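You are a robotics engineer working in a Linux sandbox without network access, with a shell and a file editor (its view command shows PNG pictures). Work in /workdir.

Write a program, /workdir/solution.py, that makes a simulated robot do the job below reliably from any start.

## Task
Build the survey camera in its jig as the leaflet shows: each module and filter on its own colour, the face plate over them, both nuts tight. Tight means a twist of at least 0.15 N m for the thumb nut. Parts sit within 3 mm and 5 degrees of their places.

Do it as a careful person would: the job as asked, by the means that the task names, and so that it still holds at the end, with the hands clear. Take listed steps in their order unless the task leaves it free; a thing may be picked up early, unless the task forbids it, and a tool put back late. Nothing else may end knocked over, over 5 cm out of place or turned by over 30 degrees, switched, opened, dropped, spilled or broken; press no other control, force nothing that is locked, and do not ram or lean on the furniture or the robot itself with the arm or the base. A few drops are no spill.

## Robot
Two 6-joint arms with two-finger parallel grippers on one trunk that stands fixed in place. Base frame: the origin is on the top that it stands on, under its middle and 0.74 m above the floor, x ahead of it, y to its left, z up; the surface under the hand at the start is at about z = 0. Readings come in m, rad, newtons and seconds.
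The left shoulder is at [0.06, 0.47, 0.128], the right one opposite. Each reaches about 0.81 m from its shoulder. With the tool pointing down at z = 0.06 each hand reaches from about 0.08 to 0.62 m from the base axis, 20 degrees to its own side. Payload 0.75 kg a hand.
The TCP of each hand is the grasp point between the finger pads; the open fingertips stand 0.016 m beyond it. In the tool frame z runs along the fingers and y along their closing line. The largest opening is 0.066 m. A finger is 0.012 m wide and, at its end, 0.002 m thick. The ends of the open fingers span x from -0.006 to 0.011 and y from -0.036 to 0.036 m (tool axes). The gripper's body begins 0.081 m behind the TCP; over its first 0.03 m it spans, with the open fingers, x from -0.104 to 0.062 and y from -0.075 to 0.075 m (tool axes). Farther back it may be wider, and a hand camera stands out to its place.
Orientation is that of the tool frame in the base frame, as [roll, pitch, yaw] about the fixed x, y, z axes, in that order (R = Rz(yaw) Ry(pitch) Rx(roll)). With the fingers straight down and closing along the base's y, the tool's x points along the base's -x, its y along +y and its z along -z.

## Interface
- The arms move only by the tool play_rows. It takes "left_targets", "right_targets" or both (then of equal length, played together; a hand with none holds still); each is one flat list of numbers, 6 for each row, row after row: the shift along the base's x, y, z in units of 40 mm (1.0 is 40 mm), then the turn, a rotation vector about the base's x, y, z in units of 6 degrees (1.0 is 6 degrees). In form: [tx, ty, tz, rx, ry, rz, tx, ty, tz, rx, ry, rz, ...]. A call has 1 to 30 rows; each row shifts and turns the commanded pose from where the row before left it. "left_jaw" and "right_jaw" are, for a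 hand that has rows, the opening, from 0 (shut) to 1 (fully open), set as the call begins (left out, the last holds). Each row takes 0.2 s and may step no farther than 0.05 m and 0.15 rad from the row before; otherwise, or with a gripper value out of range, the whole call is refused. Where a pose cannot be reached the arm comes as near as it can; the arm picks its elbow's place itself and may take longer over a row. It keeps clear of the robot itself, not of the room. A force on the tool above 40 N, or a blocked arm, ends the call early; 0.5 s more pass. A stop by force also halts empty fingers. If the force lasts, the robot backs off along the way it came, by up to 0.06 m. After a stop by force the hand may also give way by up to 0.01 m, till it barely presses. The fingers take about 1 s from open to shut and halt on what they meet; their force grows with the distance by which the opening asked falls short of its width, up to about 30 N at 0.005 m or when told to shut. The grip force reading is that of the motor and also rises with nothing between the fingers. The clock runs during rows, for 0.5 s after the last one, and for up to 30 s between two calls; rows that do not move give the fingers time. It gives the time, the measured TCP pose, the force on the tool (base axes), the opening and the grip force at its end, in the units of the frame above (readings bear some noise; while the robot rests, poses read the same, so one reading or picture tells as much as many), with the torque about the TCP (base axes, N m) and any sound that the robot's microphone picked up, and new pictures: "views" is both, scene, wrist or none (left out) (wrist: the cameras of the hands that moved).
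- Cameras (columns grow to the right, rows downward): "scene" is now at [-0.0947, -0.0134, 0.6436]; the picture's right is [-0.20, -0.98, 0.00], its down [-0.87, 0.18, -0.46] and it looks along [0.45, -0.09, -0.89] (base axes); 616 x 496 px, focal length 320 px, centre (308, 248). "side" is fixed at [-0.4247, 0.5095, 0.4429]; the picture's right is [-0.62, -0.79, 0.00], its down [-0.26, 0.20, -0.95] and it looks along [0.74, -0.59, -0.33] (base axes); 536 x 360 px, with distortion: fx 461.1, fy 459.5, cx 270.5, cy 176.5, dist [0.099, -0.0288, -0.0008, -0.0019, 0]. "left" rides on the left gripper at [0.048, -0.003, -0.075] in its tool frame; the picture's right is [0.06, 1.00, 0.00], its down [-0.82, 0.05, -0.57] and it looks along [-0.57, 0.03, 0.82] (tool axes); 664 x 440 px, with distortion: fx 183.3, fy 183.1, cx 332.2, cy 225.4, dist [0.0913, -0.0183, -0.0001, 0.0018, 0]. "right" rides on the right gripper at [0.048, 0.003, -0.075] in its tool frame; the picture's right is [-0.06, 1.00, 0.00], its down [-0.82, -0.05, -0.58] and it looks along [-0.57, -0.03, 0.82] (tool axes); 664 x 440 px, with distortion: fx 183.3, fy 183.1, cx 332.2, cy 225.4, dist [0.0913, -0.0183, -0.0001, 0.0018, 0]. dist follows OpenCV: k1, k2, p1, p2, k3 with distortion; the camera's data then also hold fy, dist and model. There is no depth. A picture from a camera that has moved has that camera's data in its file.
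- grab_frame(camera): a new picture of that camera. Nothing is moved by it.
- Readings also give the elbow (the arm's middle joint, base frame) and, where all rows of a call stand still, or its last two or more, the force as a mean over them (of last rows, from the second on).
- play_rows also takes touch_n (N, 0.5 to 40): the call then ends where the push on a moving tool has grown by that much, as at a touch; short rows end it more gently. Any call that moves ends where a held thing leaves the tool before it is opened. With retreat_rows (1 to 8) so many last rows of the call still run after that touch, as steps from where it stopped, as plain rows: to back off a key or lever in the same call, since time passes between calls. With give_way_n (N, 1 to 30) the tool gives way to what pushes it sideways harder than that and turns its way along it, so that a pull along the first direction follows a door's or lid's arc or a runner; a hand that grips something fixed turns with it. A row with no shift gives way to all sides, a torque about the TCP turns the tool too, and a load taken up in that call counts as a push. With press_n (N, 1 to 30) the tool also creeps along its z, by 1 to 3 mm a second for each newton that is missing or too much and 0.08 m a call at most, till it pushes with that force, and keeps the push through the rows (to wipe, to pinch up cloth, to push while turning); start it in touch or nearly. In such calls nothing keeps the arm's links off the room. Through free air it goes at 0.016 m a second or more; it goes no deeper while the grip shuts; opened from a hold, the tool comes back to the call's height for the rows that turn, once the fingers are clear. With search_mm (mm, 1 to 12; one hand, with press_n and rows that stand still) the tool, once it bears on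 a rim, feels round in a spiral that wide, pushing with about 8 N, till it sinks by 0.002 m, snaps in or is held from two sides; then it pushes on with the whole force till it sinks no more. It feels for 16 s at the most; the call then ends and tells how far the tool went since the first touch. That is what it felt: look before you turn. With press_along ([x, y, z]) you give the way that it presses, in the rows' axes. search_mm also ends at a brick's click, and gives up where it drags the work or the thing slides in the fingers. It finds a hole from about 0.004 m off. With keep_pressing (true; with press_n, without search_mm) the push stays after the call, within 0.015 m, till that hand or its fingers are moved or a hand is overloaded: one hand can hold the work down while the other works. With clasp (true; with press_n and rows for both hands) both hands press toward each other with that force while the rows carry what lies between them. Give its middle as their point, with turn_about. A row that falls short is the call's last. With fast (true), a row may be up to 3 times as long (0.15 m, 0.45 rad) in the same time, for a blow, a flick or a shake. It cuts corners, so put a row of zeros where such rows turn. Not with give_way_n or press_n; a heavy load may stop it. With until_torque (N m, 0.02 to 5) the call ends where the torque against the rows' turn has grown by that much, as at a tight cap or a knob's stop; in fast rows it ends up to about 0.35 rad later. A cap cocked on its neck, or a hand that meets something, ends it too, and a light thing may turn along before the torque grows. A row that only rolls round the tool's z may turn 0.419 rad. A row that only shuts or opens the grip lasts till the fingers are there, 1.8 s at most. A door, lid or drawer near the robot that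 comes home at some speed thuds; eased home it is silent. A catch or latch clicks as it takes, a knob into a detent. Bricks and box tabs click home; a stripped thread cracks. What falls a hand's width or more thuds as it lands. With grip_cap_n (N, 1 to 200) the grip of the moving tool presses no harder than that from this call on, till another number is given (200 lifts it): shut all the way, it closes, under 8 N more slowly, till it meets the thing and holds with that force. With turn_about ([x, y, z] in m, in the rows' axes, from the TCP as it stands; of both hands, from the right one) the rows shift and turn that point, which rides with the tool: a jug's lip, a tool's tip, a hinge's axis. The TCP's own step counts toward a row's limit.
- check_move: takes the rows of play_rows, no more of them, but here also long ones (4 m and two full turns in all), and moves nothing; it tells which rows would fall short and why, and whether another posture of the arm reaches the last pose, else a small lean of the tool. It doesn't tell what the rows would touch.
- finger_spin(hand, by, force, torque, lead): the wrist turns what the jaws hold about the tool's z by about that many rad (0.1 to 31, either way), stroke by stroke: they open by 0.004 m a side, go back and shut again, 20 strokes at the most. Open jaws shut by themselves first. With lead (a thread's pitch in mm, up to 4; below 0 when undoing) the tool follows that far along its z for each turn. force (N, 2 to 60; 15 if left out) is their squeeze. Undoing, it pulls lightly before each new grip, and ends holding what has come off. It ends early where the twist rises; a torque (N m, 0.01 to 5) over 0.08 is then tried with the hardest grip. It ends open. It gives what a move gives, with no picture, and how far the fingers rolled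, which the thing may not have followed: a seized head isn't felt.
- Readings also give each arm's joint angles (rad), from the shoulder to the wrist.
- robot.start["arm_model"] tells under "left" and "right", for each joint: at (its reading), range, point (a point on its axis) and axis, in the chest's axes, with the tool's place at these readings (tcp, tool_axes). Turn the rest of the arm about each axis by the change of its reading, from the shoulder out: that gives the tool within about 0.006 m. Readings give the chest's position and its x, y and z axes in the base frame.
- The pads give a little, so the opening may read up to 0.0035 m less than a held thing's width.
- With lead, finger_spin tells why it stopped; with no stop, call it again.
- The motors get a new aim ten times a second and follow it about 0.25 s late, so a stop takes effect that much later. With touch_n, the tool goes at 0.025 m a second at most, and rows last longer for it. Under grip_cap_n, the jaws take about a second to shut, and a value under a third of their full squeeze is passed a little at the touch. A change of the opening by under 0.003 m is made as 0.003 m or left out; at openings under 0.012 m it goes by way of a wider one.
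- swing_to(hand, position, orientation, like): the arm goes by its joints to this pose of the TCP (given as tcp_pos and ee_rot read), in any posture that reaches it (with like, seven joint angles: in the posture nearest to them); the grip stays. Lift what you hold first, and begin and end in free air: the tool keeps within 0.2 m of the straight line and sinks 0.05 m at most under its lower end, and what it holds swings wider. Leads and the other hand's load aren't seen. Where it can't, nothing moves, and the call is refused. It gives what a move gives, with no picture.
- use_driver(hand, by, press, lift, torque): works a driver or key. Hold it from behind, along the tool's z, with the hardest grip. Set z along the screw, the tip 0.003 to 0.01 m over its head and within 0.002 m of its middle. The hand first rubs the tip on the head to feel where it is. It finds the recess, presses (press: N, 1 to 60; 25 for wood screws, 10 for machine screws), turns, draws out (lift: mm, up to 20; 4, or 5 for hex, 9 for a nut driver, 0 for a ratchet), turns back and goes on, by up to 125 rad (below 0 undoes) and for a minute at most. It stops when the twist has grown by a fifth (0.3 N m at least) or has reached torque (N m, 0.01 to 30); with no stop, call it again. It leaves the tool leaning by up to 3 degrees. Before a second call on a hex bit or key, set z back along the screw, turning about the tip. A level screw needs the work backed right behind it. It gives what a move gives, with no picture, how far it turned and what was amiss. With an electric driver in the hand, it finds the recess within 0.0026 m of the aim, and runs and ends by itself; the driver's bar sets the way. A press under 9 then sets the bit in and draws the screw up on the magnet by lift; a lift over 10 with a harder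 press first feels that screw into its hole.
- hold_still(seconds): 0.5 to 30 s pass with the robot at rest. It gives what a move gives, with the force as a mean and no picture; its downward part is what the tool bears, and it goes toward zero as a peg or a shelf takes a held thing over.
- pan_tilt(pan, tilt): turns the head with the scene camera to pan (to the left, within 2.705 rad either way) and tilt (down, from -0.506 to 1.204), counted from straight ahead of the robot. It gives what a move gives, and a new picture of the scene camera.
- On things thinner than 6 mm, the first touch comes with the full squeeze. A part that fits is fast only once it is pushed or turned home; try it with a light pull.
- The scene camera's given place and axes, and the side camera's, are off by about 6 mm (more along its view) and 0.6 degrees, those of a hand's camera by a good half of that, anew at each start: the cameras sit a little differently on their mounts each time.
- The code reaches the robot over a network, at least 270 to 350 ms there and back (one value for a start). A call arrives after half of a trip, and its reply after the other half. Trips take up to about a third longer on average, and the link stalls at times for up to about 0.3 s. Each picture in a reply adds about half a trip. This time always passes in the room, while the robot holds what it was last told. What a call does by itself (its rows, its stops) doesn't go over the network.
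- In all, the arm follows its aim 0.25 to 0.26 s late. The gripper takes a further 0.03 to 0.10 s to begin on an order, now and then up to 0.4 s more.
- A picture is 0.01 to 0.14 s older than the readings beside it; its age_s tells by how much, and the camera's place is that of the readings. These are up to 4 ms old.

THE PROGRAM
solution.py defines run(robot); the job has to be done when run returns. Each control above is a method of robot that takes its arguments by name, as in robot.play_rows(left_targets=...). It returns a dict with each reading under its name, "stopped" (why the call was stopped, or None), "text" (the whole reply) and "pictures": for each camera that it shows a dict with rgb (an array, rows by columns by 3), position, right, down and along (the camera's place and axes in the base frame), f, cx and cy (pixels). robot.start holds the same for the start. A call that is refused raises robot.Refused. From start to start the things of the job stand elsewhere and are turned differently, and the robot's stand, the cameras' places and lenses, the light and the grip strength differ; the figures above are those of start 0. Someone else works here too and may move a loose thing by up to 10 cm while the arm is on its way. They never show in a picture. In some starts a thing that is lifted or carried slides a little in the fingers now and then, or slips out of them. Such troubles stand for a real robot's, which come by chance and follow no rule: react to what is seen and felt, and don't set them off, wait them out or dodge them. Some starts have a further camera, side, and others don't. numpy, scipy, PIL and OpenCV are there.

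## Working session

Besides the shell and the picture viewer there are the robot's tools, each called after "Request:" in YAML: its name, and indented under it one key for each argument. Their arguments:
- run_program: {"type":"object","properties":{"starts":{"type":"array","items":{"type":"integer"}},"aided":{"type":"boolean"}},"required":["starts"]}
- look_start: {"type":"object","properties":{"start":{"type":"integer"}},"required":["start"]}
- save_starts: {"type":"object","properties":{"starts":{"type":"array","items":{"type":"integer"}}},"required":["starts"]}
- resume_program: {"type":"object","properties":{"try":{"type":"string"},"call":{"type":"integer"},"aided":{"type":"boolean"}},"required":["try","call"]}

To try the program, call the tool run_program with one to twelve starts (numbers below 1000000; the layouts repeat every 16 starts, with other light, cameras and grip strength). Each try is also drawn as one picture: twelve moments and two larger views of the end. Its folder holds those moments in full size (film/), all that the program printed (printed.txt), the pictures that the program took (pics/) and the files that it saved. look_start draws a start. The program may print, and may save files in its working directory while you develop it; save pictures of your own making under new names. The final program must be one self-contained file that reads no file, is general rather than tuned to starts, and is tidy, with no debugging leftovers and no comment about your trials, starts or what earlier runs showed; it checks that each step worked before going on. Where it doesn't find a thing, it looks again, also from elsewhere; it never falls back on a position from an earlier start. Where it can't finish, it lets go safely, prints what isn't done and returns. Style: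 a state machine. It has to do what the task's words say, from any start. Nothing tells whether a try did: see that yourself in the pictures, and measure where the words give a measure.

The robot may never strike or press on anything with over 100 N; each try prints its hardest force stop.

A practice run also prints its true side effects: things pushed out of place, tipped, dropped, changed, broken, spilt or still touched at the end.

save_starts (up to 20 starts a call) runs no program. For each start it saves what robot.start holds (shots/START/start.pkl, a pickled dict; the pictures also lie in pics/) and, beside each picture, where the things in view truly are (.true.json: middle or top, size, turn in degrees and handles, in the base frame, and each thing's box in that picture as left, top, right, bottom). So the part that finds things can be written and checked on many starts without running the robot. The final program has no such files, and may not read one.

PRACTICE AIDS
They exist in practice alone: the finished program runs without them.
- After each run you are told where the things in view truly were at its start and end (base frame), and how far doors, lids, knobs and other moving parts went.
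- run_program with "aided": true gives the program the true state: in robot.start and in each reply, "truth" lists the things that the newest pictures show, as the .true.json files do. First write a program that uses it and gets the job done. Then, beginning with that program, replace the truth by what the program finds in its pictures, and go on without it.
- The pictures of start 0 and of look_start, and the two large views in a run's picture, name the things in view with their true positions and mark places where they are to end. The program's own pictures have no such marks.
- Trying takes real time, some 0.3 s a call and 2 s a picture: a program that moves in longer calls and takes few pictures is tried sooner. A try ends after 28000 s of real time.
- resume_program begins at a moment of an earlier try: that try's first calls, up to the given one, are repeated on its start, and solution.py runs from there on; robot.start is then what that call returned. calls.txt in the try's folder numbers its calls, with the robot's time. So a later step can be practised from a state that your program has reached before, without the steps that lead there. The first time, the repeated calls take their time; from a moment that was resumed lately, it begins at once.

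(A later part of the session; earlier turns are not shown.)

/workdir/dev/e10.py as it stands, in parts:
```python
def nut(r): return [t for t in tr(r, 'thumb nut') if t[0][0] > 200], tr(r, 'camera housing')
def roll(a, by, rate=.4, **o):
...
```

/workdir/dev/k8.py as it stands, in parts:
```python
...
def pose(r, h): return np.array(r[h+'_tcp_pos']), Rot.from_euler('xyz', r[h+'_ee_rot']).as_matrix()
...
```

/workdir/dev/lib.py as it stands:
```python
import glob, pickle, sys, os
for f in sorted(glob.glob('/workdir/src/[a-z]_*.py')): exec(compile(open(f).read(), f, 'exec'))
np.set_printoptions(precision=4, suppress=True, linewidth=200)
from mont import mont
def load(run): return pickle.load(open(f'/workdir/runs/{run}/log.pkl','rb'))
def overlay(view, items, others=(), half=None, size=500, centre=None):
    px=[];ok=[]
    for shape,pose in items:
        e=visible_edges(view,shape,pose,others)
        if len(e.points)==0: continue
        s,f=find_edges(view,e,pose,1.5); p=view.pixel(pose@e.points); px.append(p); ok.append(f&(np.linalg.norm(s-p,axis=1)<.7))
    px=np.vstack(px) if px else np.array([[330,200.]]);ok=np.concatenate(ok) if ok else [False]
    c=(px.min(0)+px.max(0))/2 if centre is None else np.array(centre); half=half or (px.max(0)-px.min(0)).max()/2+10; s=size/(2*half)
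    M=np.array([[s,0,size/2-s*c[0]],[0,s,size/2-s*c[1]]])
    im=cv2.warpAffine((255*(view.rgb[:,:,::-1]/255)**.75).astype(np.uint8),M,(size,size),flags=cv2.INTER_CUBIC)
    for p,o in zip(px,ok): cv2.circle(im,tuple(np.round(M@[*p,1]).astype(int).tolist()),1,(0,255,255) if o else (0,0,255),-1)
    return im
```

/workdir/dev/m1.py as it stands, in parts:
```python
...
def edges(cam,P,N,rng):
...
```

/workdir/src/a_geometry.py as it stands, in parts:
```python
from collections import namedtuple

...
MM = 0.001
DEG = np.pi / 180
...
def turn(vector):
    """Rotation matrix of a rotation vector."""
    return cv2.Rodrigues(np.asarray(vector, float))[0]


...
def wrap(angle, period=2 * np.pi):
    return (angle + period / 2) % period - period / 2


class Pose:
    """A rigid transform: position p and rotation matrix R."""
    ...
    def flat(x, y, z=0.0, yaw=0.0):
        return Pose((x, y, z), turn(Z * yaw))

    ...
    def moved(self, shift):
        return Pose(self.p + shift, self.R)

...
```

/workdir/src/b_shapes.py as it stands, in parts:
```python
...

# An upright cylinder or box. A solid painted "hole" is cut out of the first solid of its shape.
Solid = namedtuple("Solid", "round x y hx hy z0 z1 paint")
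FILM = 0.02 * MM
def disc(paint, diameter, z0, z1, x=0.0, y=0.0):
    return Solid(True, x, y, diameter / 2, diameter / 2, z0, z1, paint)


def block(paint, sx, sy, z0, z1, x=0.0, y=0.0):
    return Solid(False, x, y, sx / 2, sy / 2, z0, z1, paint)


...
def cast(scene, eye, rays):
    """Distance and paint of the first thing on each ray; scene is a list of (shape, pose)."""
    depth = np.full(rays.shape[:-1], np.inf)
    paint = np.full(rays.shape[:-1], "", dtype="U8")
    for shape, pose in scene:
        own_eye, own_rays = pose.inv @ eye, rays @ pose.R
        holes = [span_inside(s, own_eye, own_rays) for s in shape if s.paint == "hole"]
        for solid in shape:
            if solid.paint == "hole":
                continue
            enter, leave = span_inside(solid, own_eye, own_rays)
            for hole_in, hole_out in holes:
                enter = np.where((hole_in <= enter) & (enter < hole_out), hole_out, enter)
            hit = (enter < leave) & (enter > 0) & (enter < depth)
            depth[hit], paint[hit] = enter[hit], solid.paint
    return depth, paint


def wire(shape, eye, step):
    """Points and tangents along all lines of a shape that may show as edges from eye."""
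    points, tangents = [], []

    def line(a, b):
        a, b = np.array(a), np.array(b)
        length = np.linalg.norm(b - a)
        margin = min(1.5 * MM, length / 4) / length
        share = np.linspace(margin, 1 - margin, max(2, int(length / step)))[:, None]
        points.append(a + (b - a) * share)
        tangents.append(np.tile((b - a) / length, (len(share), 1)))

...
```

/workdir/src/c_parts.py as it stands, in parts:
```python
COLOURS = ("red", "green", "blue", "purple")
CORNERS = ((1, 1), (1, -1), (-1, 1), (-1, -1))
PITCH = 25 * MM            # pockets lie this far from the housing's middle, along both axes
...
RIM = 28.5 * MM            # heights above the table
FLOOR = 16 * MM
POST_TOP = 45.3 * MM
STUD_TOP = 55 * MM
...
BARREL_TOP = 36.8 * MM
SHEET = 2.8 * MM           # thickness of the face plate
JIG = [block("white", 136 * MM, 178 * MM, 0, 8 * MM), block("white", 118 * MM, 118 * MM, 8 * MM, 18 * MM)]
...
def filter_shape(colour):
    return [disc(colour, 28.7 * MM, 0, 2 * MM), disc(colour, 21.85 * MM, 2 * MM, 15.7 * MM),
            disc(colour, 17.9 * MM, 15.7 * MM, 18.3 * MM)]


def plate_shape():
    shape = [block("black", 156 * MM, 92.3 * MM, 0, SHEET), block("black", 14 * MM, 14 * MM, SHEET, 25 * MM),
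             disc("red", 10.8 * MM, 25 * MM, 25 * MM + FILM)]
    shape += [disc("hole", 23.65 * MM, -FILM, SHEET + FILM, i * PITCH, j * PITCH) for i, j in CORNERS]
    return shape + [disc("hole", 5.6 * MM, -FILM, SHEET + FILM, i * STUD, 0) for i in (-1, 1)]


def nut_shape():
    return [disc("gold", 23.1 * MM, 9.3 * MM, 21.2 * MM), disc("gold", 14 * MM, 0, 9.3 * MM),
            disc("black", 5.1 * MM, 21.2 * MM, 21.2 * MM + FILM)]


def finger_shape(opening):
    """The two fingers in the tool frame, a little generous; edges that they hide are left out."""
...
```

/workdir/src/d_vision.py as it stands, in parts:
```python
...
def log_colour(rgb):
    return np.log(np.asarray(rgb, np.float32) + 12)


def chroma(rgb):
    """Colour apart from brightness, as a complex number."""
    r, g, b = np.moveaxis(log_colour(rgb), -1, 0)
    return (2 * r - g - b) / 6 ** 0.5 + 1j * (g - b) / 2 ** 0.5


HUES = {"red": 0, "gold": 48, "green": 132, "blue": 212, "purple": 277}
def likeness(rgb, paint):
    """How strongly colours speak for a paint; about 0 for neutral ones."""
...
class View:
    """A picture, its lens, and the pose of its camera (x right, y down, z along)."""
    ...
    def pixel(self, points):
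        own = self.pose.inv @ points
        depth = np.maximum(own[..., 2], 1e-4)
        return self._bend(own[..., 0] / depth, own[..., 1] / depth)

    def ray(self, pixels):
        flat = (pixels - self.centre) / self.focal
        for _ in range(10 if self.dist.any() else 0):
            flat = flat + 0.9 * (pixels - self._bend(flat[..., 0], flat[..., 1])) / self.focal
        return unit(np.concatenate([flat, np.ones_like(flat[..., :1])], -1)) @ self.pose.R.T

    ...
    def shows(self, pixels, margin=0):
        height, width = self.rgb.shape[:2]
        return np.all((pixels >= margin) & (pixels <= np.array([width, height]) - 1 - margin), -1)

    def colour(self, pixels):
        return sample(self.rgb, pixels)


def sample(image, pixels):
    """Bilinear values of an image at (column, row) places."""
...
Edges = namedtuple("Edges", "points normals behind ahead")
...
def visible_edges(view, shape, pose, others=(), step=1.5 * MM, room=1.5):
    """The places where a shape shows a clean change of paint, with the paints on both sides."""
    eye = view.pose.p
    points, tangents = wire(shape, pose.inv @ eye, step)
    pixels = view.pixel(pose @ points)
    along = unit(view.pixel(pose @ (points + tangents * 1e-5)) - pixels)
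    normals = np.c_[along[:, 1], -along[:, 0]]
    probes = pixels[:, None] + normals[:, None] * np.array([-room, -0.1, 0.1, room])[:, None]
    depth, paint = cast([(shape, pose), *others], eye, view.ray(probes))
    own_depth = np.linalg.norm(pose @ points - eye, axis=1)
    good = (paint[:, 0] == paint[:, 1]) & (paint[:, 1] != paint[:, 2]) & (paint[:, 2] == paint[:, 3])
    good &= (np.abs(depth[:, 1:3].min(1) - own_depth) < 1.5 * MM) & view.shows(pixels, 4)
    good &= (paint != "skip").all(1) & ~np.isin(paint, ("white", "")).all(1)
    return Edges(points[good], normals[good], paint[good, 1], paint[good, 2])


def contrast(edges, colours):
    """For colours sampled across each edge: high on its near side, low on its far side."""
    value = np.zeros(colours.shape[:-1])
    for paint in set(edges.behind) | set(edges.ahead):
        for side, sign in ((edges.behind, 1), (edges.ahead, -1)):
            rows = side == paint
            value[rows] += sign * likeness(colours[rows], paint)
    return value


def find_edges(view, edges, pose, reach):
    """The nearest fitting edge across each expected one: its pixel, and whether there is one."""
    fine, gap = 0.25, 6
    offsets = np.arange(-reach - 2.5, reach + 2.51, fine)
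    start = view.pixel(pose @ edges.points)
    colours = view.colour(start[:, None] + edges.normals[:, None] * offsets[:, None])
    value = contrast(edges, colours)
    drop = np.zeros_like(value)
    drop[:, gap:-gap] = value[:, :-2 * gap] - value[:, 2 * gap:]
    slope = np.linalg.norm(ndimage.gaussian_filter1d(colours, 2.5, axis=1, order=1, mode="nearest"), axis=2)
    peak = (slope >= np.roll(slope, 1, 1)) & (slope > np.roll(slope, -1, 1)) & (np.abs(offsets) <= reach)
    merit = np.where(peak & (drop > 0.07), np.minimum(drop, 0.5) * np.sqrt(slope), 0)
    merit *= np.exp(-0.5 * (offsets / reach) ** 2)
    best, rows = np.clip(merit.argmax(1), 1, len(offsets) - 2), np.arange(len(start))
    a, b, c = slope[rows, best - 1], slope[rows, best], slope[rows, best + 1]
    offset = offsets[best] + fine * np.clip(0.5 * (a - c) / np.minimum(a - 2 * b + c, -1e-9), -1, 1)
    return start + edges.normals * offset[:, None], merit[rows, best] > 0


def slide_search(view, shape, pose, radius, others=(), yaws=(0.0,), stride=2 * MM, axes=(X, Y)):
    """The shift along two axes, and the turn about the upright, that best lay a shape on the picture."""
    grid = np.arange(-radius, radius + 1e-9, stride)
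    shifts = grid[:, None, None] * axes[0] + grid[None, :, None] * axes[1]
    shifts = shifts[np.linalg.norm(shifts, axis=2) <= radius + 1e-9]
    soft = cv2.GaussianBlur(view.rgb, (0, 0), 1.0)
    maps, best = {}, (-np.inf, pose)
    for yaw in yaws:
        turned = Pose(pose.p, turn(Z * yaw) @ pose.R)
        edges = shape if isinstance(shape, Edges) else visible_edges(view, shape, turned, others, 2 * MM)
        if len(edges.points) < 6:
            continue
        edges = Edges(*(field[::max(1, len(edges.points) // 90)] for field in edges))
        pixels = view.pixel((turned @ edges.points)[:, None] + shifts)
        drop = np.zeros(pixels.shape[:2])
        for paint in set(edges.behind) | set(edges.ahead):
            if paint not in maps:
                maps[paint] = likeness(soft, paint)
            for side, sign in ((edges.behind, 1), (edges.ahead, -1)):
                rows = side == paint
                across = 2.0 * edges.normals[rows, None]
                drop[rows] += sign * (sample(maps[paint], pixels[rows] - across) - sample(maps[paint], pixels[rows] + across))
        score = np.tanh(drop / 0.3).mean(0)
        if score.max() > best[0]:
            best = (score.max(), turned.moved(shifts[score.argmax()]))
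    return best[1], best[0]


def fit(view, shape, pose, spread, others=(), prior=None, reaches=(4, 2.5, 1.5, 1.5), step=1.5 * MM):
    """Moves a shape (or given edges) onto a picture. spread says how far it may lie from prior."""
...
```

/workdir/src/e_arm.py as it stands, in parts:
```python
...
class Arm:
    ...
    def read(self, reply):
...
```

View /workdir/view/a.png

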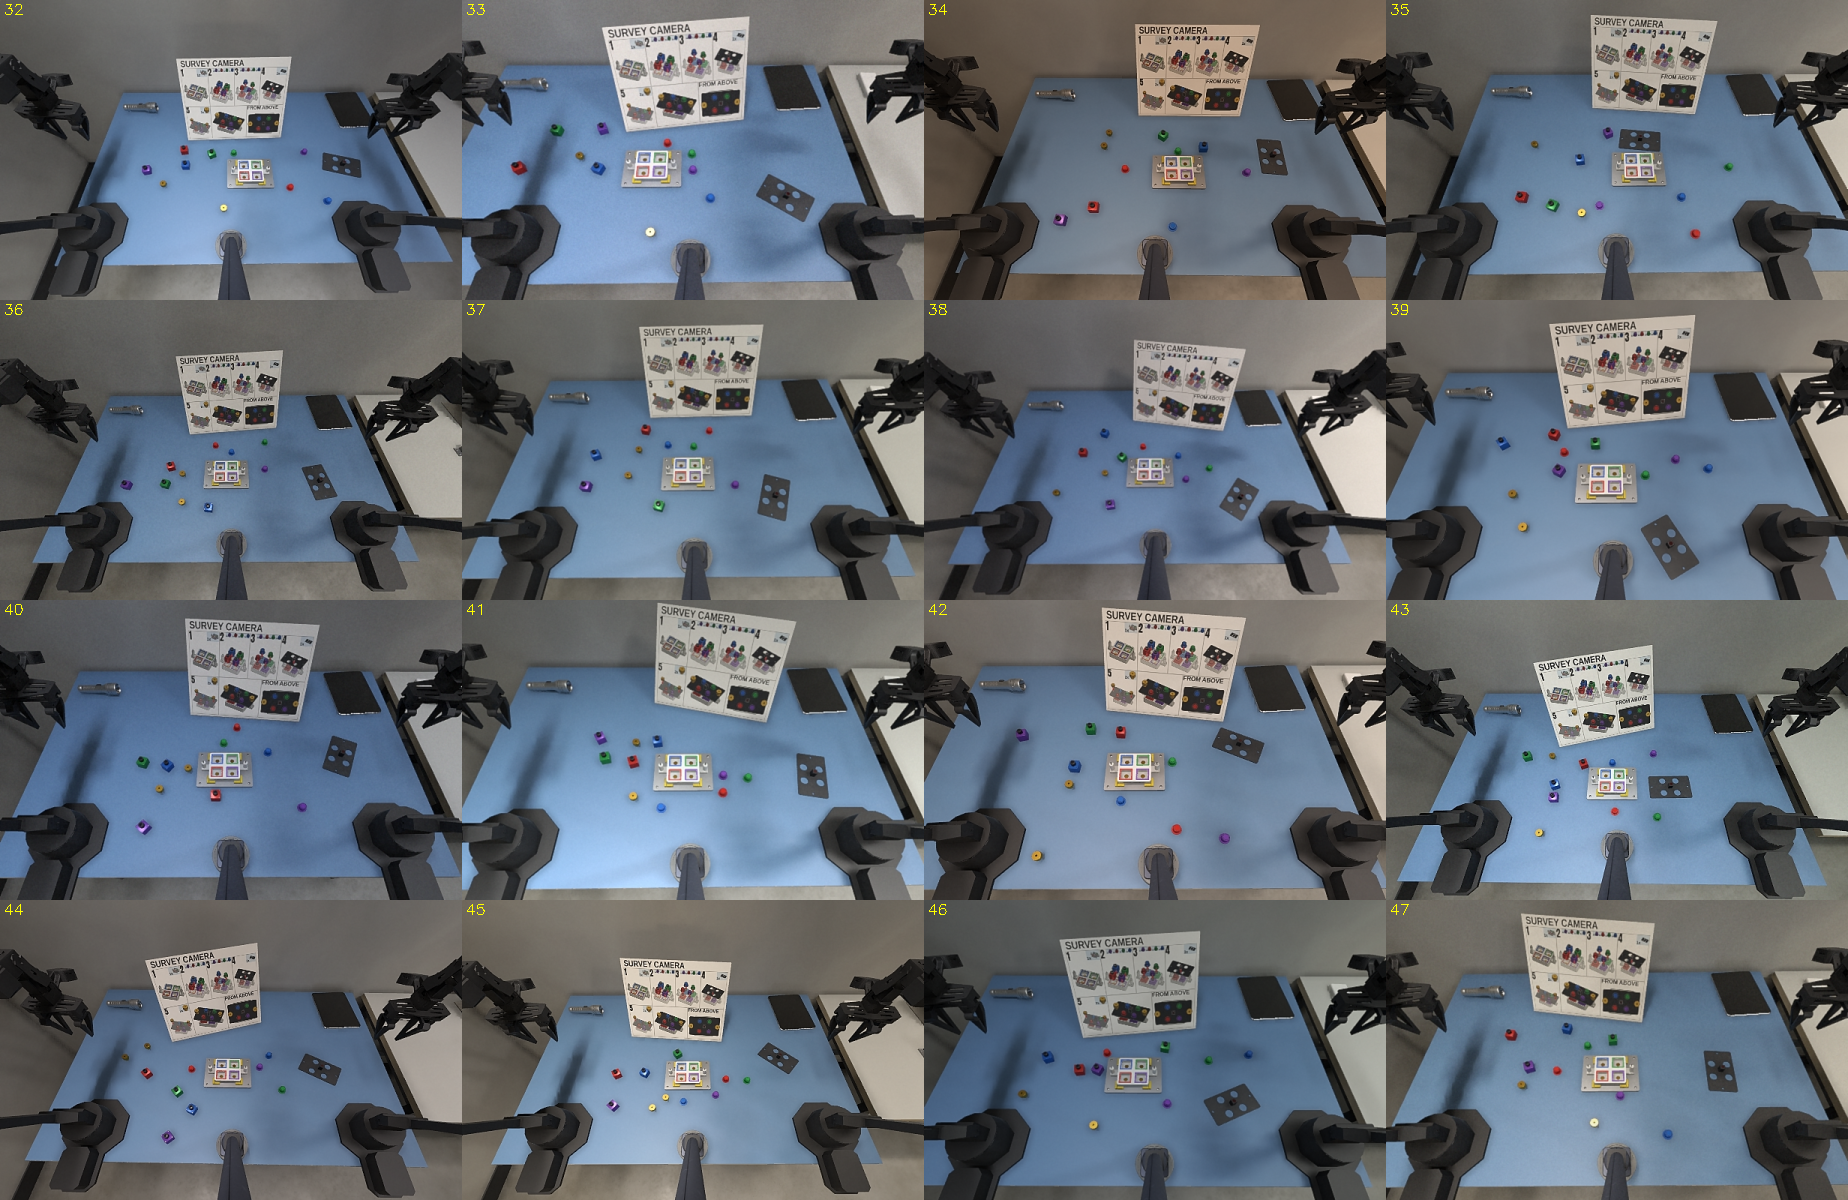

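```bash
cd /workdir && python3 - <<'EOF'
import re
p='src/b_shapes.py'; s=open(p).read()
s=s.replace('''# An upright cylinder or box. A solid painted "hole" is cut out of the first solid of its shape.
''','''# An upright cylinder or box. Three paints are special: "hole" is cut out of the other solids of its
# shape, "line" is only a thin dark outline, and "skip" hides what is behind it but gives no edges.
''')
s=s.replace('''            if solid.paint == "hole":
                continue
            enter''','''            if solid.paint in ("hole", "line"):
                continue
            enter''')
s=s.replace('''    """Points and tangents along all lines of a shape that may show as edges from eye."""
    points, tangents = [], []
''','''    """Points and tangents along all lines of a shape that may show as edges from eye."""
    points, tangents = [np.zeros((0, 3))], [np.zeros((0, 3))]
''')
open(p,'w').write(s)
p='src/d_vision.py'; s=open(p).read()
s=s.replace('''    points, tangents = wire(shape, pose.inv @ eye, step)
    pixels''','''    borders, lines = (wire([s for s in shape if (s.paint == "line") == thin], pose.inv @ eye, step) for thin in (False, True))
    points, tangents = np.hstack([borders, lines])
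    thin = np.arange(len(points)) >= len(borders[0])
    pixels''')
s=s.replace('''(paint[:, 1] != paint[:, 2]) & (paint[:, 2] == paint[:, 3])''','''((paint[:, 1] == paint[:, 2]) == thin) & (paint[:, 2] == paint[:, 3])''')
s=s.replace('''    return Edges(points[good], normals[good]''','''    paint[thin] = "line"
    return Edges(points[good], normals[good]''')
s=s.replace('''    peak = (slope >=''','''    thin = edges.behind == "line"
    slope[thin] = drop[thin] = np.maximum(-ndimage.gaussian_filter1d(-log_colour(colours[thin]).max(-1), 3, axis=1, order=2), 0) * LINE_GAIN
    peak = (slope >=''')
s=s.replace('''np.maximum(-ndimage.gaussian_filter1d(-log_colour(colours[thin]).max(-1), 3, axis=1, order=2), 0) * LINE_GAIN''','''np.maximum(40 * ndimage.gaussian_filter1d(log_colour(colours[thin]).max(-1), 3, axis=1, order=2), 0)''')
s=s.replace('''        edges = Edges(*(field[::max(1, len(edges.points) // 90)] for field in edges))
''','''        edges = Edges(*(field[::max(1, len(edges.points) // 90)] for field in edges))
        thin = edges.behind == "line"
''')
s=s.replace('''        score = np.tanh(drop / 0.3).mean(0)''','''        if thin.any():
            across = 2.0 * edges.normals[thin, None]
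            left, middle, right = (sample(shade, pixels[thin] + k * across) for k in (-1, 0, 1))
            drop[thin] = 2 * (np.minimum(left, right) - middle)
        score = np.tanh(drop / 0.3).mean(0)''')
s=s.replace('''    maps, best = {}, (-np.inf, pose)''','''    shade = log_colour(soft.max(-1))
    maps, best = {}, (-np.inf, pose)''')
s=s.replace('''        for paint in set(edges.behind) | set(edges.ahead):
            if paint not in maps:''','''        for paint in (set(edges.behind) | set(edges.ahead)) - {"line"}:
            if paint not in maps:''')
open(p,'w').write(s)
EOF
cd dev && cat > t.py <<'EOF'
from lib import *
from scipy.optimize import minimize
L=load('012_start20')
def vw(l): return View(l[6]['pictures'][l[1]], Pose(l[2],l[3])@Pose(l[4],l[5]))
def tru(l,name): return [np.array(t['centre']) for t in l[6]['truth'] if t['name']==name]
def shp(c,d,z): return filter_shape(c)+[disc('line',d*MM,z*MM,z*MM)]
items=[(28,'red'),(35,'blue'),(42,'green'),(49,'purple'),(29,'red'),(36,'blue'),(43,'green'),(50,'purple')]
for d in (16,16.5,17,17.5):
  for z in (17.5,18.3):
    out=[]
    for k,c in items:
        l=L[k]; v=vw(l); P=Pose(tru(l,c+' lens filter')[0]-Z*.0092); o=[(finger_shape(l[6][l[1]+'_grip_width']),Pose(l[2],l[3]))]
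        s=shp(c,d,z); P,sc=slide_search(v,s,P,.006,o,stride=MM); f=fit(v,s,P,[.003]*3+[.1]*3,o,reaches=(3,2,1.5,1.5))
        e=visible_edges(v,s,f.pose,o); seen,ok=find_edges(v,e,f.pose,1.5); r=np.sum((v.pixel(f.pose@e.points)-seen)*e.normals,1); th=(e.behind=='line')&ok
        fw=Pose(l[2],l[3]).R[:,0]
        out.append((r[th].mean(),r[ok].std(),th.sum(),f.pose.R[:,2]@fw/DEG,(f.pose.p-P.p)[2]*1000,sc))
    out=np.array(out); print(d,z,out[:4].mean(0),out[4:].mean(0), out[:,3].round(1))
EOF
python3 t.py
```

```text
16 17.5 [-0.0323  0.2318 33.     -3.5066  0.4633  0.7632] [ 0.1761  0.3198 33.     -3.7986 -0.1949  0.7138] [ -1.6 -10.8  -1.3  -0.4  -1.4 -11.5  -1.1  -1.1]
16 18.3 [-0.1497  0.2395 33.     -2.6247  0.3972  0.7426] [-0.0525  0.2257 32.     -2.4813 -0.431   0.684 ] [-0.6 -9.8 -0.5  0.4  0.3 -9.9 -0.3  0. ]
16.5 17.5 [-0.2839  0.3089 34.     -4.6277 -0.2741  0.7429] [-0.0646  0.3019 34.     -4.8929 -0.8344  0.5951] [ -2.6 -12.2  -2.3  -1.4  -2.5 -12.6  -2.4  -2.1]
16.5 18.3 [-0.4698  0.3799 33.75   -3.5759  0.199   0.7157] [-0.2114  0.414  30.     -3.8744 -1.4035  0.5599] [ -1.6 -10.8  -1.4  -0.6  -0.9 -10.8  -2.   -1.8]
17 17.5 [-0.5805  0.4665 35.     -5.5864 -0.5054  0.6631] [-0.2712  0.4364 35.     -6.2064 -1.5623  0.4145] [ -3.6 -13.1  -3.3  -2.3  -3.4 -13.7  -4.   -3.8]
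17 18.3 [-0.6531  0.5308 31.     -4.4553  0.1292  0.6432] [-0.5567  0.541  24.75   -4.2033 -0.6079  0.4895] [ -2.5 -11.5  -2.4  -1.3  -1.7 -11.7  -1.5  -1.8]
17.5 17.5 [-0.5684  0.5934 30.75   -6.4246 -0.5217  0.542 ] [-0.2615  0.535  25.     -4.7273 -1.6317  0.3356] [ -4.6 -13.9  -4.1  -3.1  -3.8 -11.1  -2.6  -1.4]
17.5 18.3 [-0.4846  0.5269 24.     -5.3115 -0.046   0.5862] [-0.2269  0.5055 18.25   -4.354  -0.5497  0.4496] [ -3.4 -12.4  -3.2  -2.2  -2.4 -12.6   0.4  -2.9]
```

```bash
cd /workdir && python3 - <<'EOF'
p='src/c_parts.py'; s=open(p).read()
s=s.replace('''disc(colour, 17.9 * MM, 15.7 * MM, 18.3 * MM)]''','''disc(colour, 17.9 * MM, 15.7 * MM, 18.3 * MM), disc("line", 15.85 * MM, 18.3 * MM, 18.3 * MM)]''')
s=s.replace('POST_TOP = 45.3','POST_TOP = 45.6').replace('disc("gold", 23.1 * MM','disc("gold", 23.3 * MM')
open(p,'w').write(s)
EOF
cat > src/e_survey.py <<'EOF'

# ----------------------------------------------------------------------------- finding things on the table

CELL = 3 * MM
GROUND = np.stack(np.meshgrid(np.arange(-0.09, 0.78, CELL), np.arange(-0.69, 0.69, CELL), indexing="ij"), -1)


def footprint(solids, spots):
    """Which of some places (x, y) lie over a list of solids."""
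    inside = np.zeros(spots.shape[:-1], bool)
    for s in solids:
        across = np.abs(spots - (s.x, s.y))
        inside |= np.linalg.norm(across, axis=-1) < s.hx if s.round else np.all(across < (s.hx, s.hy), -1)
    return inside


class Survey:
    """A picture of the table, searched for the things of the job."""

    def __init__(self, view, hidden=()):
        self.view = view
        height, width = view.rgb.shape[:2]
        self.pixels = np.stack(np.meshgrid(np.arange(width), np.arange(height)), -1).astype(float)
        self.rays = view.ray(self.pixels)
        self.spots = view.pose.p + self.rays * ((0.012 - view.pose.p[2]) / np.minimum(self.rays[..., 2:], -1e-3))
        self.open = cast(hidden, view.pose.p, self.rays)[0] == np.inf
        near = self.open & (np.abs(self.spots[..., 0] - 0.27) < 0.25) & (np.abs(self.spots[..., 1]) < 0.6)
        self.soft = cv2.GaussianBlur(view.rgb, (0, 0), 0.7)
        self.table = np.median(self.soft[near], 0) if near.any() else np.full(3, 128.0)
        self.strange = np.clip(np.abs(chroma(self.soft) - chroma(self.table)) / max(0.2, 0.7 * abs(chroma(self.table))), 0, 1)

    def from_above(self, image, z, unseen):
        pixels = self.view.pixel(np.dstack([GROUND, np.full(GROUND.shape[:2], z)]))
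        known = self.view.shows(pixels) & (sample(self.open.astype(float), pixels) > 0.5)
        return np.where(known, sample(image, pixels), unseen).astype(np.float32)

    def outline(self, zones, z, yaws, allowed):
        """The flat pose at which weighted zones (weight, solids, cut-outs) best sort things from table."""
        plan = self.from_above(self.strange, z, 0.5)
        half = int(max(np.hypot(abs(s.x) + s.hx, abs(s.y) + s.hy) for _, solids, _ in zones for s in solids) / CELL) + 1
        grid = np.stack(np.meshgrid(*[np.arange(-half, half + 1) * CELL] * 2, indexing="ij"), -1)
        best = (None, -1.0)
        for yaw in yaws:
            own = grid @ turn(Z * yaw)[:2, :2]
            masks = [(weight, footprint(solids, own) & ~footprint(cuts, own)) for weight, solids, cuts in zones]
            kernel = sum(weight * mask / mask.sum() for weight, mask in masks).astype(np.float32)
            score = np.where(allowed, cv2.filter2D(plan, -1, kernel, borderType=cv2.BORDER_REPLICATE), -1)
            if score.max() > best[1]:
                best = (Pose.flat(*GROUND.reshape(-1, 2)[score.argmax()], 0, yaw), score.max())
        return best

    def leaflet(self):
        """The middle of the leaflet's foot, with x pointing behind it; or None."""
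        sheet = [block("", 0.05, LEAFLET_WIDTH, 0, 0, 0.025)]
        front = [block("", 0.03, LEAFLET_WIDTH, 0, 0, -0.015)]
        beside = [block("", 0.03, 0.04, 0, 0, 0.015, side * (LEAFLET_WIDTH / 2 + 0.03)) for side in (-1, 1)]
        pose, score = self.outline([(1, sheet, []), (-0.7, front, []), (-0.3, beside, [])], 0,
                                   np.arange(-45, 46, 3) * DEG, GROUND[..., 0] > 0.3)
        return pose if score > 0.6 else None

    def housing(self):
        """The housing's pose and the colours of its frames, or None."""
        base = JIG[:1]
        around = [block("", 2 * base[0].hx + 0.04, 2 * base[0].hy + 0.04, 0, 0)]
        jig, score = self.outline([(1, base, []), (-1, around, base)], base[0].z1, np.arange(-90, 90, 3) * DEG,
                                  (np.abs(GROUND[..., 0] - 0.3) < 0.2) & (np.abs(GROUND[..., 1]) < 0.35))
        if score < 0.45:
            return None
        along = np.linspace(-1, 1, 9)
        square = 17.8 * MM * np.array([(t, s) for t in along for s in (-1, 1)] + [(s, t) for t in along for s in (-1, 1)])
        frames = np.array([np.c_[square + PITCH * np.array(corner), np.full(len(square), RIM)] for corner in CORNERS])
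        steps = np.arange(-14, 14.1, 1.0) * MM
        shifts = np.stack(np.meshgrid(steps, steps, [0], indexing="ij"), -1).reshape(-1, 3)
        best = (-np.inf,)
        for yaw in np.arange(-6, 6.1, 1.0) * DEG:
            pose = Pose(jig.p, turn(Z * yaw) @ jig.R)
            tints = chroma(self.view.colour(self.view.pixel((pose @ frames)[:, :, None] + shifts))).mean(1)
            tints -= tints.mean(0)
            for order in permutations(COLOURS):
                score = sum((tint * np.exp(-1j * HUES[colour] * DEG)).real for tint, colour in zip(tints, order))
                if score.max() > best[0]:
                    best = (score.max(), pose.moved(shifts[score.argmax()]), order)
        return best[1:] if best[0] > 0.25 else None

    def plate(self, allowed):
        """The face plate's pose, or None."""
        sheet, holes = plate_shape()[:1], [s for s in plate_shape() if s.paint == "hole" and s.hx > 5 * MM]
        around = [block("", 2 * sheet[0].hx + 0.03, 2 * sheet[0].hy + 0.03, 0, 0)]
        cores = [s._replace(hx=0.6 * s.hx) for s in holes]
        pose, score = self.outline([(1, sheet, holes), (-0.55, around, sheet), (-0.45, cores, [])], SHEET,
                                   np.arange(-90, 90, 4) * DEG, allowed)
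        return pose if score > 0.55 else None

    def patches(self, paint, known):
        """Places and seen areas of the small patches of a paint, those on known things left out."""
        value = likeness(self.soft, paint) - max(likeness(self.table, paint), 0)
        if paint == "gold":
            value = likeness(self.soft * (self.table.mean() / self.table) ** 0.3, paint)
        labels, count = ndimage.label((value > 0.16) & self.open)
        found = []
        for index, box in enumerate(ndimage.find_objects(labels), 1):
            box = tuple(slice(max(side.start - 6, 0), side.stop + 6) for side in box)
            own = labels[box] == index
            if not 4 <= own.sum() <= 5000:
                continue
            own[own] = cast(known, self.view.pose.p, self.rays[box][own])[0] == np.inf
            own &= value[box] > 0.45 * value[box][own].max(initial=0)
            if own.sum() < 4:
                continue
            place = self.spots[box][own].mean(0)
            own_axes = self.view.pose.inv @ place
            area = own.sum() * own_axes[2] ** 3 / np.linalg.norm(own_axes) / self.view.focal.prod()
            around = ndimage.binary_dilation(own, iterations=6) & ~ndimage.binary_dilation(own, iterations=3)
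            on_table = np.mean(self.strange[box][around] < 0.6) if around.any() else 0
            found.append((Pose.flat(*place[:2]), area, value[box][own].mean(), on_table))
        return found
EOF
git -C /workdir status >/dev/null 2>&1; mv src/e_arm.py src/f_arm.py
sed -i 's/^from collections import namedtuple/from collections import namedtuple\nfrom itertools import permutations/' src/a_geometry.py
python3 - <<'EOF'
p='/workdir/src/c_parts.py'; s=open(p).read()
s=s.replace('''JIG = [''','''LEAFLET_WIDTH = 0.42
JIG = [''')
open(p,'w').write(s)
EOF
cd dev && cat > sv.py <<'EOF'
from lib import *
import time
for d in sorted(glob.glob('/workdir/runs/019*')+glob.glob('/workdir/runs/020*')):
    L=load(os.path.basename(d)); t0=time.process_time(); S=Survey(View(L[0]['pictures']['scene'])); T=L[0]['truth']
    def tt(n): return [t for t in T if t['name']==n]
    le=S.leaflet(); t1=time.process_time(); h=S.housing(); t2=time.process_time()
    t=tt('leaflet')[0]; yaw=(t['yaw']+90)*DEG; foot=np.array(t['centre'][:2])-.0965*np.array([np.cos(yaw),np.sin(yaw)])
    print(d[-2:],'leaf',le and ((le.p[:2]-foot)*1000).round(),le and round((le.yaw-yaw)/DEG),'H',h and ((h[0].p-tt('camera housing')[0]['centre'])[:2]*1000).round(),h and round(h[0].yaw/DEG),h and ''.join(c[0] for c in h[1]),end=' ')
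    P=S.plate(np.ones(GROUND.shape[:2],bool)); t=tt('face plate')[0]; t3=time.process_time()
    print('plate',P and ((P.p-t['centre'])[:2]*1000).round(),P and round(wrap(P.yaw/DEG-t['yaw'],180)), 'T',np.round([t1-t0,t2-t1,t3-t2],1))
    known=[(JIG+[block('',.106,.106,0,RIM+.003)],h[0]),(plate_shape(),P),([block('',.3,.44,0,.002,.15)],le)]
    for c in COLOURS+('gold',):
        out=[]
        for p,a,v,o in S.patches(c,known):
            if not(-.1<p.p[0]<.62 and abs(p.p[1])<.7): continue
            t=min(T,key=lambda t:np.linalg.norm((t['centre']-p.p)[:2])); e=np.linalg.norm((t['centre']-p.p)[:2])
            nm=t['name'].split()[-1][:3] if e<.03 and (c in t['name'] or c=='gold' and 'nut' in t['name']) else 'XX%s'%p.p[:2].round(2)
            out.append(f'{nm} {a*1e6:.0f} {v:.2f} {o:.1f} e{e*1000:.0f}')
        print('    ',c[:2],'; '.join(out),end=' |')
    print()
EOF
python3 sv.py
```

```text
Traceback (most recent call last):
  File "/workdir/dev/sv.py", line 7, in <module>
    t=tt('leaflet')[0]; yaw=(t['yaw']+90)*DEG; foot=np.array(t['centre'][:2])-.0965*np.array([np.cos(yaw),np.sin(yaw)])
      ~~~~~~~~~~~~~^^^
IndexError: list index out of range
```

```bash
cd /workdir/dev && cat >> lib.py <<'EOF'
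import json
def layout(n):
    out=[]
    srcs=[json.load(open(f))['things'] for f in glob.glob(f'/workdir/shots/{n%16}/pics/*.true.json')]
    for d in glob.glob(f'/workdir/runs/0[12][90]_start{32+n%16}'): srcs+=[r.get('truth') or [] for r in load(os.path.basename(d))]
    for T in srcs:
        for t in T:
            if not any(o['name']==t['name'] and np.linalg.norm(np.array(o['centre'])-t['centre'])<.02 for o in out): out.append(t)
    return out
EOF
sed -i "s/T=L\[0\]\['truth'\]/T=layout(int(d[-2:]))/" sv.py && python3 sv.py
```

```text
32 leaf [3. 1.] 1 H [2. 2.] 0 bgrp plate [ 4. -1.] -1 T [0.3 0.5 0.3]
     re mod 662 0.69 0.9 e6; fil 408 0.80 1.0 e3 |     gr mod 574 0.40 1.0 e4; fil 352 0.47 1.0 e3 |     bl mod 835 0.49 1.0 e4; fil 519 0.55 1.0 e3 |     pu fil 426 0.46 1.0 e4; mod 830 0.40 1.0 e7 |     go nut 213 0.69 1.0 e6; XX[ 0.23 -0.23] 66 0.19 0.3 e3; nut 327 0.43 1.0 e2 |Traceback (most recent call last):
  File "/workdir/dev/sv.py", line 7, in <module>
    t=tt('leaflet')[0]; yaw=(t['yaw']+90)*DEG; foot=np.array(t['centre'][:2])-.0965*np.array([np.cos(yaw),np.sin(yaw)])
      ~~~~~~~~~~~~~^^^
IndexError: list index out of range
```

```bash
cd /workdir/dev && sed -i "s/t=tt('leaflet')\[0\];/t=(tt('leaflet')+[dict(yaw=-90,centre=[0.0965,0,0])])[0];/" sv.py && python3 sv.py | sed 's/     / /g'
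```

```text
32 leaf [3. 1.] 1 H [2. 2.] 0 bgrp plate [ 4. -1.] -1 T [0.3 0.5 0.3]
 re mod 662 0.69 0.9 e6; fil 408 0.80 1.0 e3 | gr mod 574 0.40 1.0 e4; fil 352 0.47 1.0 e3 | bl mod 835 0.49 1.0 e4; fil 519 0.55 1.0 e3 | pu fil 426 0.46 1.0 e4; mod 830 0.40 1.0 e7 | go nut 213 0.69 1.0 e6; XX[ 0.23 -0.23] 66 0.19 0.3 e3; nut 327 0.43 1.0 e2 |
33 leaf [474.  24.] 9 H [ 7. 11.] 0 bgrp plate [6. 4.] 2 T [0.2 0.5 0.3]
 re fil 399 0.81 0.9 e11; mod 834 0.75 0.9 e21 | gr mod 785 0.45 1.0 e22; fil 414 0.47 1.0 e10 | bl mod 912 0.52 1.0 e14; fil 514 0.51 1.0 e8 | pu mod 832 0.46 1.0 e19; fil 491 0.48 1.0 e10 | go XX[ 0.47 -0.56] 6015 0.19 0.0 e252; XX[ 0.59 -0.18] 60 0.32 0.0 e233; XX[ 0.58 -0.53] 126 0.17 0.3 e151; XX[ 0.59 -0.54] 27 0.17 0.0 e156; XX[ 0.53 -0.52] 25 0.17 0.3 e183; XX[0.4  0.09] 45 0.18 0.2 e14; nut 243 0.67 1.0 e20; XX[ 0.19 -0.56] 844 0.18 0.0 e273; nut 282 0.18 0.9 e11 |
34 leaf [ -1. -11.] 0 H [-1. -3.] -1 bgrp plate [-6. -1.] -1 T [0.2 0.5 0.3]
 re fil 515 0.90 1.0 e4; mod 950 0.69 1.0 e4 | gr mod 766 0.44 1.0 e6; fil 454 0.52 0.7 e5 | bl mod 828 0.50 0.9 e6; fil 435 0.46 1.0 e2 | pu fil 544 0.41 1.0 e7; mod 660 0.35 0.9 e4 | go XX[0.55 0.69] 28 0.17 0.0 e271; nut 340 0.65 1.0 e7; nut 289 0.72 1.0 e6; XX[0.29 0.1 ] 327 0.23 0.9 e5; XX[0.27 0.58] 32 0.16 0.0 e332; XX[0.24 0.57] 36 0.17 0.3 e303; XX[0.2  0.57] 34 0.17 0.3 e290; XX[0.19 0.58] 76 0.17 0.1 e296; XX[0.15 0.2 ] 347 0.19 0.5 e5; XX[0.15 0.57] 35 0.16 0.0 e276; XX[ 0.12 -0.52] 18 0.16 0.0 e256; XX[0.07 0.54] 452 0.18 0.0 e245; XX[0.07 0.67] 14 0.17 0.0 e379; XX[0.07 0.58] 27 0.18 0.0 e290; XX[0.07 0.7 ] 14 0.17 0.0 e401; XX[ 0.06 -0.54] 447 0.19 0.0 e312; XX[0.03 0.58] 28 0.17 0.0 e292; XX[0.02 0.57] 28 0.17 0.0 e284; XX[0.01 0.52] 57 0.17 0.0 e242; XX[ 0.   -0.51] 151 0.18 0.0 e342; XX[0.   0.57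] 13 0.16 0.2 e290; XX[0.  0.5] 35 0.17 0.0 e228; XX[-0.   -0.45] 25 0.17 0.0 e317; XX[-0.01 -0.48] 89 0.17 0.0 e329; XX[-0.01  0.57] 23 0.16 0.2 e295; XX[-0.05  0.57] 15 0.17 0.1 e309; XX[-0.06  0.55] 39 0.17 0.1 e300; XX[-0.06 -0.46] 23 0.17 0.0 e368; XX[-0.05 -0.51] 16 0.16 0.0 e388; XX[-0.07  0.56] 216 0.17 0.0 e314; XX[-0.07  0.58] 17 0.17 0.0 e332; XX[-0.1   0.56] 150 0.17 0.0 e327; XX[-0.1   0.46] 38 0.17 0.0 e259; XX[-0.1   0.58] 19 0.16 0.0 e344 |
35 leaf [12.  9.] -1 H [10.  5.] 0 bgrp plate [12.  7.] -2 T [0.2 0.5 0.3]
 re mod 736 0.77 0.9 e9; fil 442 0.83 0.9 e11 | gr fil 421 0.54 1.0 e13; mod 718 0.41 1.0 e9 | bl mod 559 0.49 0.9 e5; fil 474 0.52 1.0 e11 | pu mod 826 0.44 1.0 e13; fil 445 0.47 1.0 e7 | go nut 236 0.70 1.0 e16; XX[0.19 0.31] 246 0.19 0.2 e12; nut 354 0.61 1.0 e12; XX[ 0.07 -0.24] 158 0.19 0.3 e11; XX[-0.06  0.34] 14 0.16 0.0 e238; XX[-0.06  0.32] 14 0.16 0.0 e237; XX[-0.07  0.33] 23 0.16 0.0 e247; XX[-0.08  0.35] 42 0.16 0.0 e256; XX[-0.08  0.34] 13 0.16 0.0 e256; XX[-0.08  0.31] 13 0.16 0.0 e253; XX[-0.08  0.35] 26 0.16 0.0 e265; XX[-0.09  0.32] 13 0.16 0.0 e265; XX[-0.1   0.35] 28 0.16 0.0 e281 |
36 leaf [1. 0.] 0 H [ 0. -1.] 1 bgrp plate [ 2. -4.] -1 T [0.2 0.5 0.3]
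 re fil 380 0.78 1.0 e4; mod 760 0.64 1.0 e1 | gr fil 405 0.47 1.0 e3; mod 726 0.42 1.0 e1 | bl fil 468 0.53 1.0 e4; mod 107 0.19 0.7 e14; mod 325 0.38 0.9 e10; mod 73 0.24 0.7 e16 | pu fil 409 0.49 1.0 e2; mod 845 0.44 1.0 e2 | go XX[ 0.59 -0.64] 54 0.17 0.3 e159; XX[ 0.29 -0.67] 5811 0.21 0.0 e311; nut 306 0.59 1.0 e3; nut 364 0.63 1.0 e2 |
37 leaf [555. -33.] 0 H [-5. -3.] 0 bgrp plate [-3. -1.] 0 T [0.2 0.5 0.3]
 re mod 732 0.70 1.0 e7; fil 376 0.80 1.0 e11 | gr fil 391 0.50 1.0 e11; mod 806 0.35 1.0 e5 | bl fil 453 0.52 1.0 e13; mod 803 0.48 1.0 e12 | pu fil 448 0.47 1.0 e8; mod 841 0.38 1.0 e10 | go XX[ 0.28 -0.66] 5943 0.21 0.0 e399; XX[ 0.47 -0.06] 59 0.18 0.3 e9; nut 224 0.67 1.0 e6; nut 228 0.73 1.0 e5; XX[-0.08  0.36] 46 0.16 0.0 e308; XX[-0.09  0.39] 48 0.17 0.0 e319; XX[-0.09  0.34] 62 0.16 0.0 e320; XX[-0.09  0.38] 32 0.16 0.0 e324; XX[-0.1   0.35] 32 0.16 0.0 e332 |
38 leaf [10. -1.] 0 H [ 7. -1.] 0 bgrp plate [ 5. -3.] -1 T [0.2 0.5 0.3]
 re fil 363 0.75 1.0 e3; mod 725 0.70 1.0 e9 | gr mod 726 0.37 0.9 e8; fil 356 0.48 1.0 e4 | bl mod 912 0.50 1.0 e6; fil 453 0.51 1.0 e4 | pu fil 458 0.46 1.0 e4; mod 728 0.38 1.0 e5 | go XX[ 0.59 -0.64] 218 0.18 0.3 e161; XX[ 0.28 -0.67] 5087 0.19 0.0 e371; nut 236 0.59 1.0 e10; nut 214 0.63 1.0 e8; XX[ 0.02 -0.69] 16 0.16 0.0 e407 |
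39 leaf [ 3. 11.] 0 H [ 3. 12.] 0 bgrp plate [ 6. 12.] 2 T [0.2 0.5 0.3]
 re mod 814 0.75 1.0 e13; fil 449 0.85 1.0 e11 | gr mod 705 0.43 1.0 e13; fil 426 0.54 1.0 e14 | bl mod 804 0.52 1.0 e11; fil 463 0.53 1.0 e18 | pu fil 484 0.49 1.0 e16; mod 816 0.43 1.0 e12 | go XX[ 0.54 -0.61] 225 0.18 0.4 e134; XX[ 0.29 -0.64] 6063 0.22 0.0 e338; XX[0.43 0.21] 173 0.17 0.3 e18; XX[0.35 0.17] 104 0.20 0.4 e13; nut 308 0.72 1.0 e14; nut 348 0.76 1.0 e13 |
40 leaf [5. 2.] -1 H [6. 0.] 0 bgrp plate [5. 6.] 2 T [0.2 0.5 0.3]
 re fil 346 0.77 1.0 e3; mod 572 0.54 0.9 e8 | gr fil 379 0.47 1.0 e1; mod 667 0.41 1.0 e6 | bl fil 510 0.53 1.0 e3; mod 859 0.51 1.0 e5 | pu XX[0.17 0.04] 27 0.17 0.5 e12; fil 463 0.48 1.0 e7; mod 748 0.33 1.0 e8 | go XX[ 0.58 -0.62] 27 0.16 0.3 e145; XX[ 0.29 -0.65] 3906 0.18 0.0 e271; nut 286 0.63 1.0 e8; nut 279 0.68 1.0 e8 |
41 leaf [-4. 14.] 1 H [-5. 10.] 0 bgrp plate [-3. 15.] 0 T [0.3 0.5 0.3]
 re mod 705 0.73 0.9 e11; fil 447 0.81 1.0 e13 | gr mod 748 0.47 1.0 e13; fil 416 0.53 1.0 e16 | bl mod 657 0.48 1.0 e11; fil 440 0.48 1.0 e11 | pu mod 802 0.41 1.0 e12; fil 466 0.48 1.0 e14 | go XX[ 0.57 -0.61] 104 0.17 0.3 e143; XX[ 0.28 -0.64] 5248 0.20 0.0 e248; nut 220 0.72 1.0 e12; XX[0.32 0.19] 140 0.18 0.1 e11; XX[ 0.21 -0.09] 126 0.21 0.3 e11; nut 304 0.72 1.0 e10 |
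42 leaf [507. -33.] -6 H [-6. -8.] 1 bgrp plate [-8. -1.] -2 T [0.2 0.5 0.3]
 re mod 783 0.74 1.0 e13; fil 475 0.85 1.0 e9 | gr mod 793 0.47 1.0 e15; fil 441 0.54 1.0 e13 | bl mod 943 0.50 1.0 e16; fil 436 0.49 1.0 e13 | pu mod 906 0.46 1.0 e17; fil 496 0.49 1.0 e6 | go XX[ 0.38 -0.61] 9748 0.22 0.0 e321; XX[ 0.54 -0.58] 593 0.18 0.4 e175; XX[0.43 0.12] 61 0.18 0.2 e5; nut 337 0.72 1.0 e10; XX[ 0.1  -0.06] 220 0.22 0.4 e7; nut 373 0.75 1.0 e10; XX[-0.07  0.54] 9 0.16 0.0 e248; XX[-0.08  0.4 ] 39 0.17 0.0 e135; XX[-0.07  0.31] 10 0.16 0.0 e100; XX[-0.08  0.28] 11 0.16 0.0 e107; XX[-0.08  0.33] 21 0.16 0.0 e106; XX[-0.08  0.26] 21 0.16 0.0 e119; XX[-0.09  0.32] 10 0.16 0.0 e113; XX[-0.09  0.31] 10 0.16 0.0 e115; XX[-0.1  0.4] 23 0.17 0.0 e149 |
43 leaf [ 6. -3.] 0 H [ 7. -2.] -1 bgrp plate [5. 2.] -1 T [0.3 0.5 0.3]
 re mod 688 0.70 0.9 e8; fil 415 0.76 1.0 e6 | gr mod 756 0.44 1.0 e9; fil 425 0.52 1.0 e5 | bl fil 477 0.52 0.8 e3; mod 460 0.50 0.8 e3 | pu fil 429 0.45 1.0 e1; mod 714 0.31 0.9 e9 | go XX[ 0.61 -0.15] 77 0.36 0.0 e221; XX[ 0.54 -0.63] 146 0.17 0.4 e152; XX[ 0.28 -0.66] 5634 0.21 0.0 e368; nut 290 0.61 1.0 e10; XX[0.13 0.01] 121 0.21 0.4 e9; nut 357 0.64 1.0 e11; XX[ 0.05 -0.69] 963 0.20 0.0 e523; XX[-0.02 -0.69] 17 0.17 0.0 e550 |
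44 leaf [  3. -11.] -2 H [ 4. -7.] -1 bgrp plate [-3. -6.] -2 T [0.2 0.5 0.3]
 re fil 410 0.85 1.0 e8; mod 713 0.67 1.0 e11 | gr mod 688 0.35 1.0 e8; fil 424 0.51 1.0 e5 | bl fil 499 0.51 1.0 e8; mod 490 0.39 0.9 e11 | pu fil 473 0.48 1.0 e7; mod 746 0.41 1.0 e6 | go XX[ 0.27 -0.67] 5638 0.21 0.0 e314; nut 291 0.56 1.0 e13; nut 338 0.56 1.0 e14; XX[0.31 0.16] 72 0.19 0.4 e10 |
45 leaf [-7.  2.] 1 H [-5.  1.] 0 bgrp plate [-5.  4.] -2 T [0.2 0.5 0.3]
 re mod 669 0.66 1.0 e7; fil 434 0.87 1.0 e9 | gr mod 767 0.45 0.9 e6; fil 394 0.58 1.0 e10 | bl mod 595 0.47 1.0 e10; fil 444 0.44 1.0 e8 | pu fil 467 0.47 1.0 e9; mod 603 0.36 1.0 e7 | go XX[0.61 0.29] 110 0.34 0.0 e224; XX[ 0.28 -0.66] 6703 0.23 0.0 e302; XX[ 0.26 -0.13] 163 0.21 0.6 e7; nut 360 0.56 1.0 e4; nut 418 0.42 1.0 e3; XX[-0.07  0.23] 20 0.16 0.0 e227; XX[-0.09  0.41] 33 0.18 0.0 e265 |
46 leaf [-14.  -1.] -1 H [-14.   0.] 0 bgrp plate [-17.  -1.] 0 T [0.2 0.5 0.3]
 re fil 394 0.84 0.8 e17; mod 718 0.70 0.9 e14 | gr mod 677 0.41 1.0 e15; fil 385 0.50 1.0 e20 | bl fil 455 0.50 1.0 e22; mod 926 0.53 1.0 e14 | pu mod 785 0.42 0.9 e14; fil 470 0.46 1.0 e18 | go XX[ 0.37 -0.62] 8262 0.19 0.0 e286; XX[ 0.56 -0.58] 103 0.17 0.3 e170; XX[0.36 0.17] 60 0.18 0.3 e13; nut 262 0.70 1.0 e11; nut 328 0.72 0.9 e13 |
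47 leaf [-8.  8.] 0 H [-9.  2.] 0 bgrp plate [-5. -4.] -2 T [0.2 0.5 0.3]
 re mod 836 0.74 1.0 e11; fil 444 0.85 1.0 e14 | gr mod 714 0.47 1.0 e8; fil 427 0.53 1.0 e13 | bl mod 938 0.50 1.0 e11; fil 522 0.48 1.0 e12 | pu mod 858 0.43 1.0 e11; fil 482 0.47 0.7 e12 | go XX[ 0.27 -0.67] 6477 0.23 0.0 e328; XX[0.44 0.38] 137 0.18 0.2 e5; XX[0.39 0.67] 47 0.16 0.2 e299; XX[0.29 0.2 ] 190 0.20 0.5 e12; nut 275 0.74 1.0 e11; XX[0.22 0.69] 16 0.16 0.0 e382; nut 354 0.24 1.0 e7; XX[0.09 0.67] 20 0.18 0.0 e398; XX[-0.07  0.31] 51 0.17 0.2 e311; XX[-0.07  0.26] 22 0.16 0.1 e270; XX[-0.07  0.2 ] 16 0.16 0.1 e232; XX[-0.08 -0.24] 25 0.16 0.0 e185; XX[-0.08 -0.35] 12 0.16 0.0 e256; XX[-0.08 -0.58] 10 0.16 0.0 e442; XX[-0.08  0.56] 22 0.16 0.0 e416; XX[-0.08  0.26] 18 0.16 0.0 e278; XX[-0.08  0.23] 16 0.16 0.0 e256; XX[-0.08  0.57] 17 0.16 0.0 e422; XX[-0.08 -0.33] 12 0.16 0.0 e244; XX[-0.09 -0.4 ] 19 0.16 0.0 e305; XX[-0.09 -0.58] 56 0.16 0.0 e449; XX[-0.09 -0.38] 14 0.16 0.0 e288; XX[-0.09 -0.42] 22 0.17 0.0 e320; XX[-0.1   0.41] 62 0.17 0.0 e355; XX[-0.09  0.22] 12 0.16 0.0 e255; XX[-0.09  0.28] 47 0.16 0.0 e298; XX[-0.09 -0.39] 11 0.16 0.0 e301; XX[-0.1   0.57] 24 0.17 0.0 e430; XX[-0.1   0.56] 17 0.16 0.0 e422; XX[-0.1   0.29] 38 0.16 0.0 e307; XX[-0.1   0.23] 12 0.16 0.0 e267 |
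```

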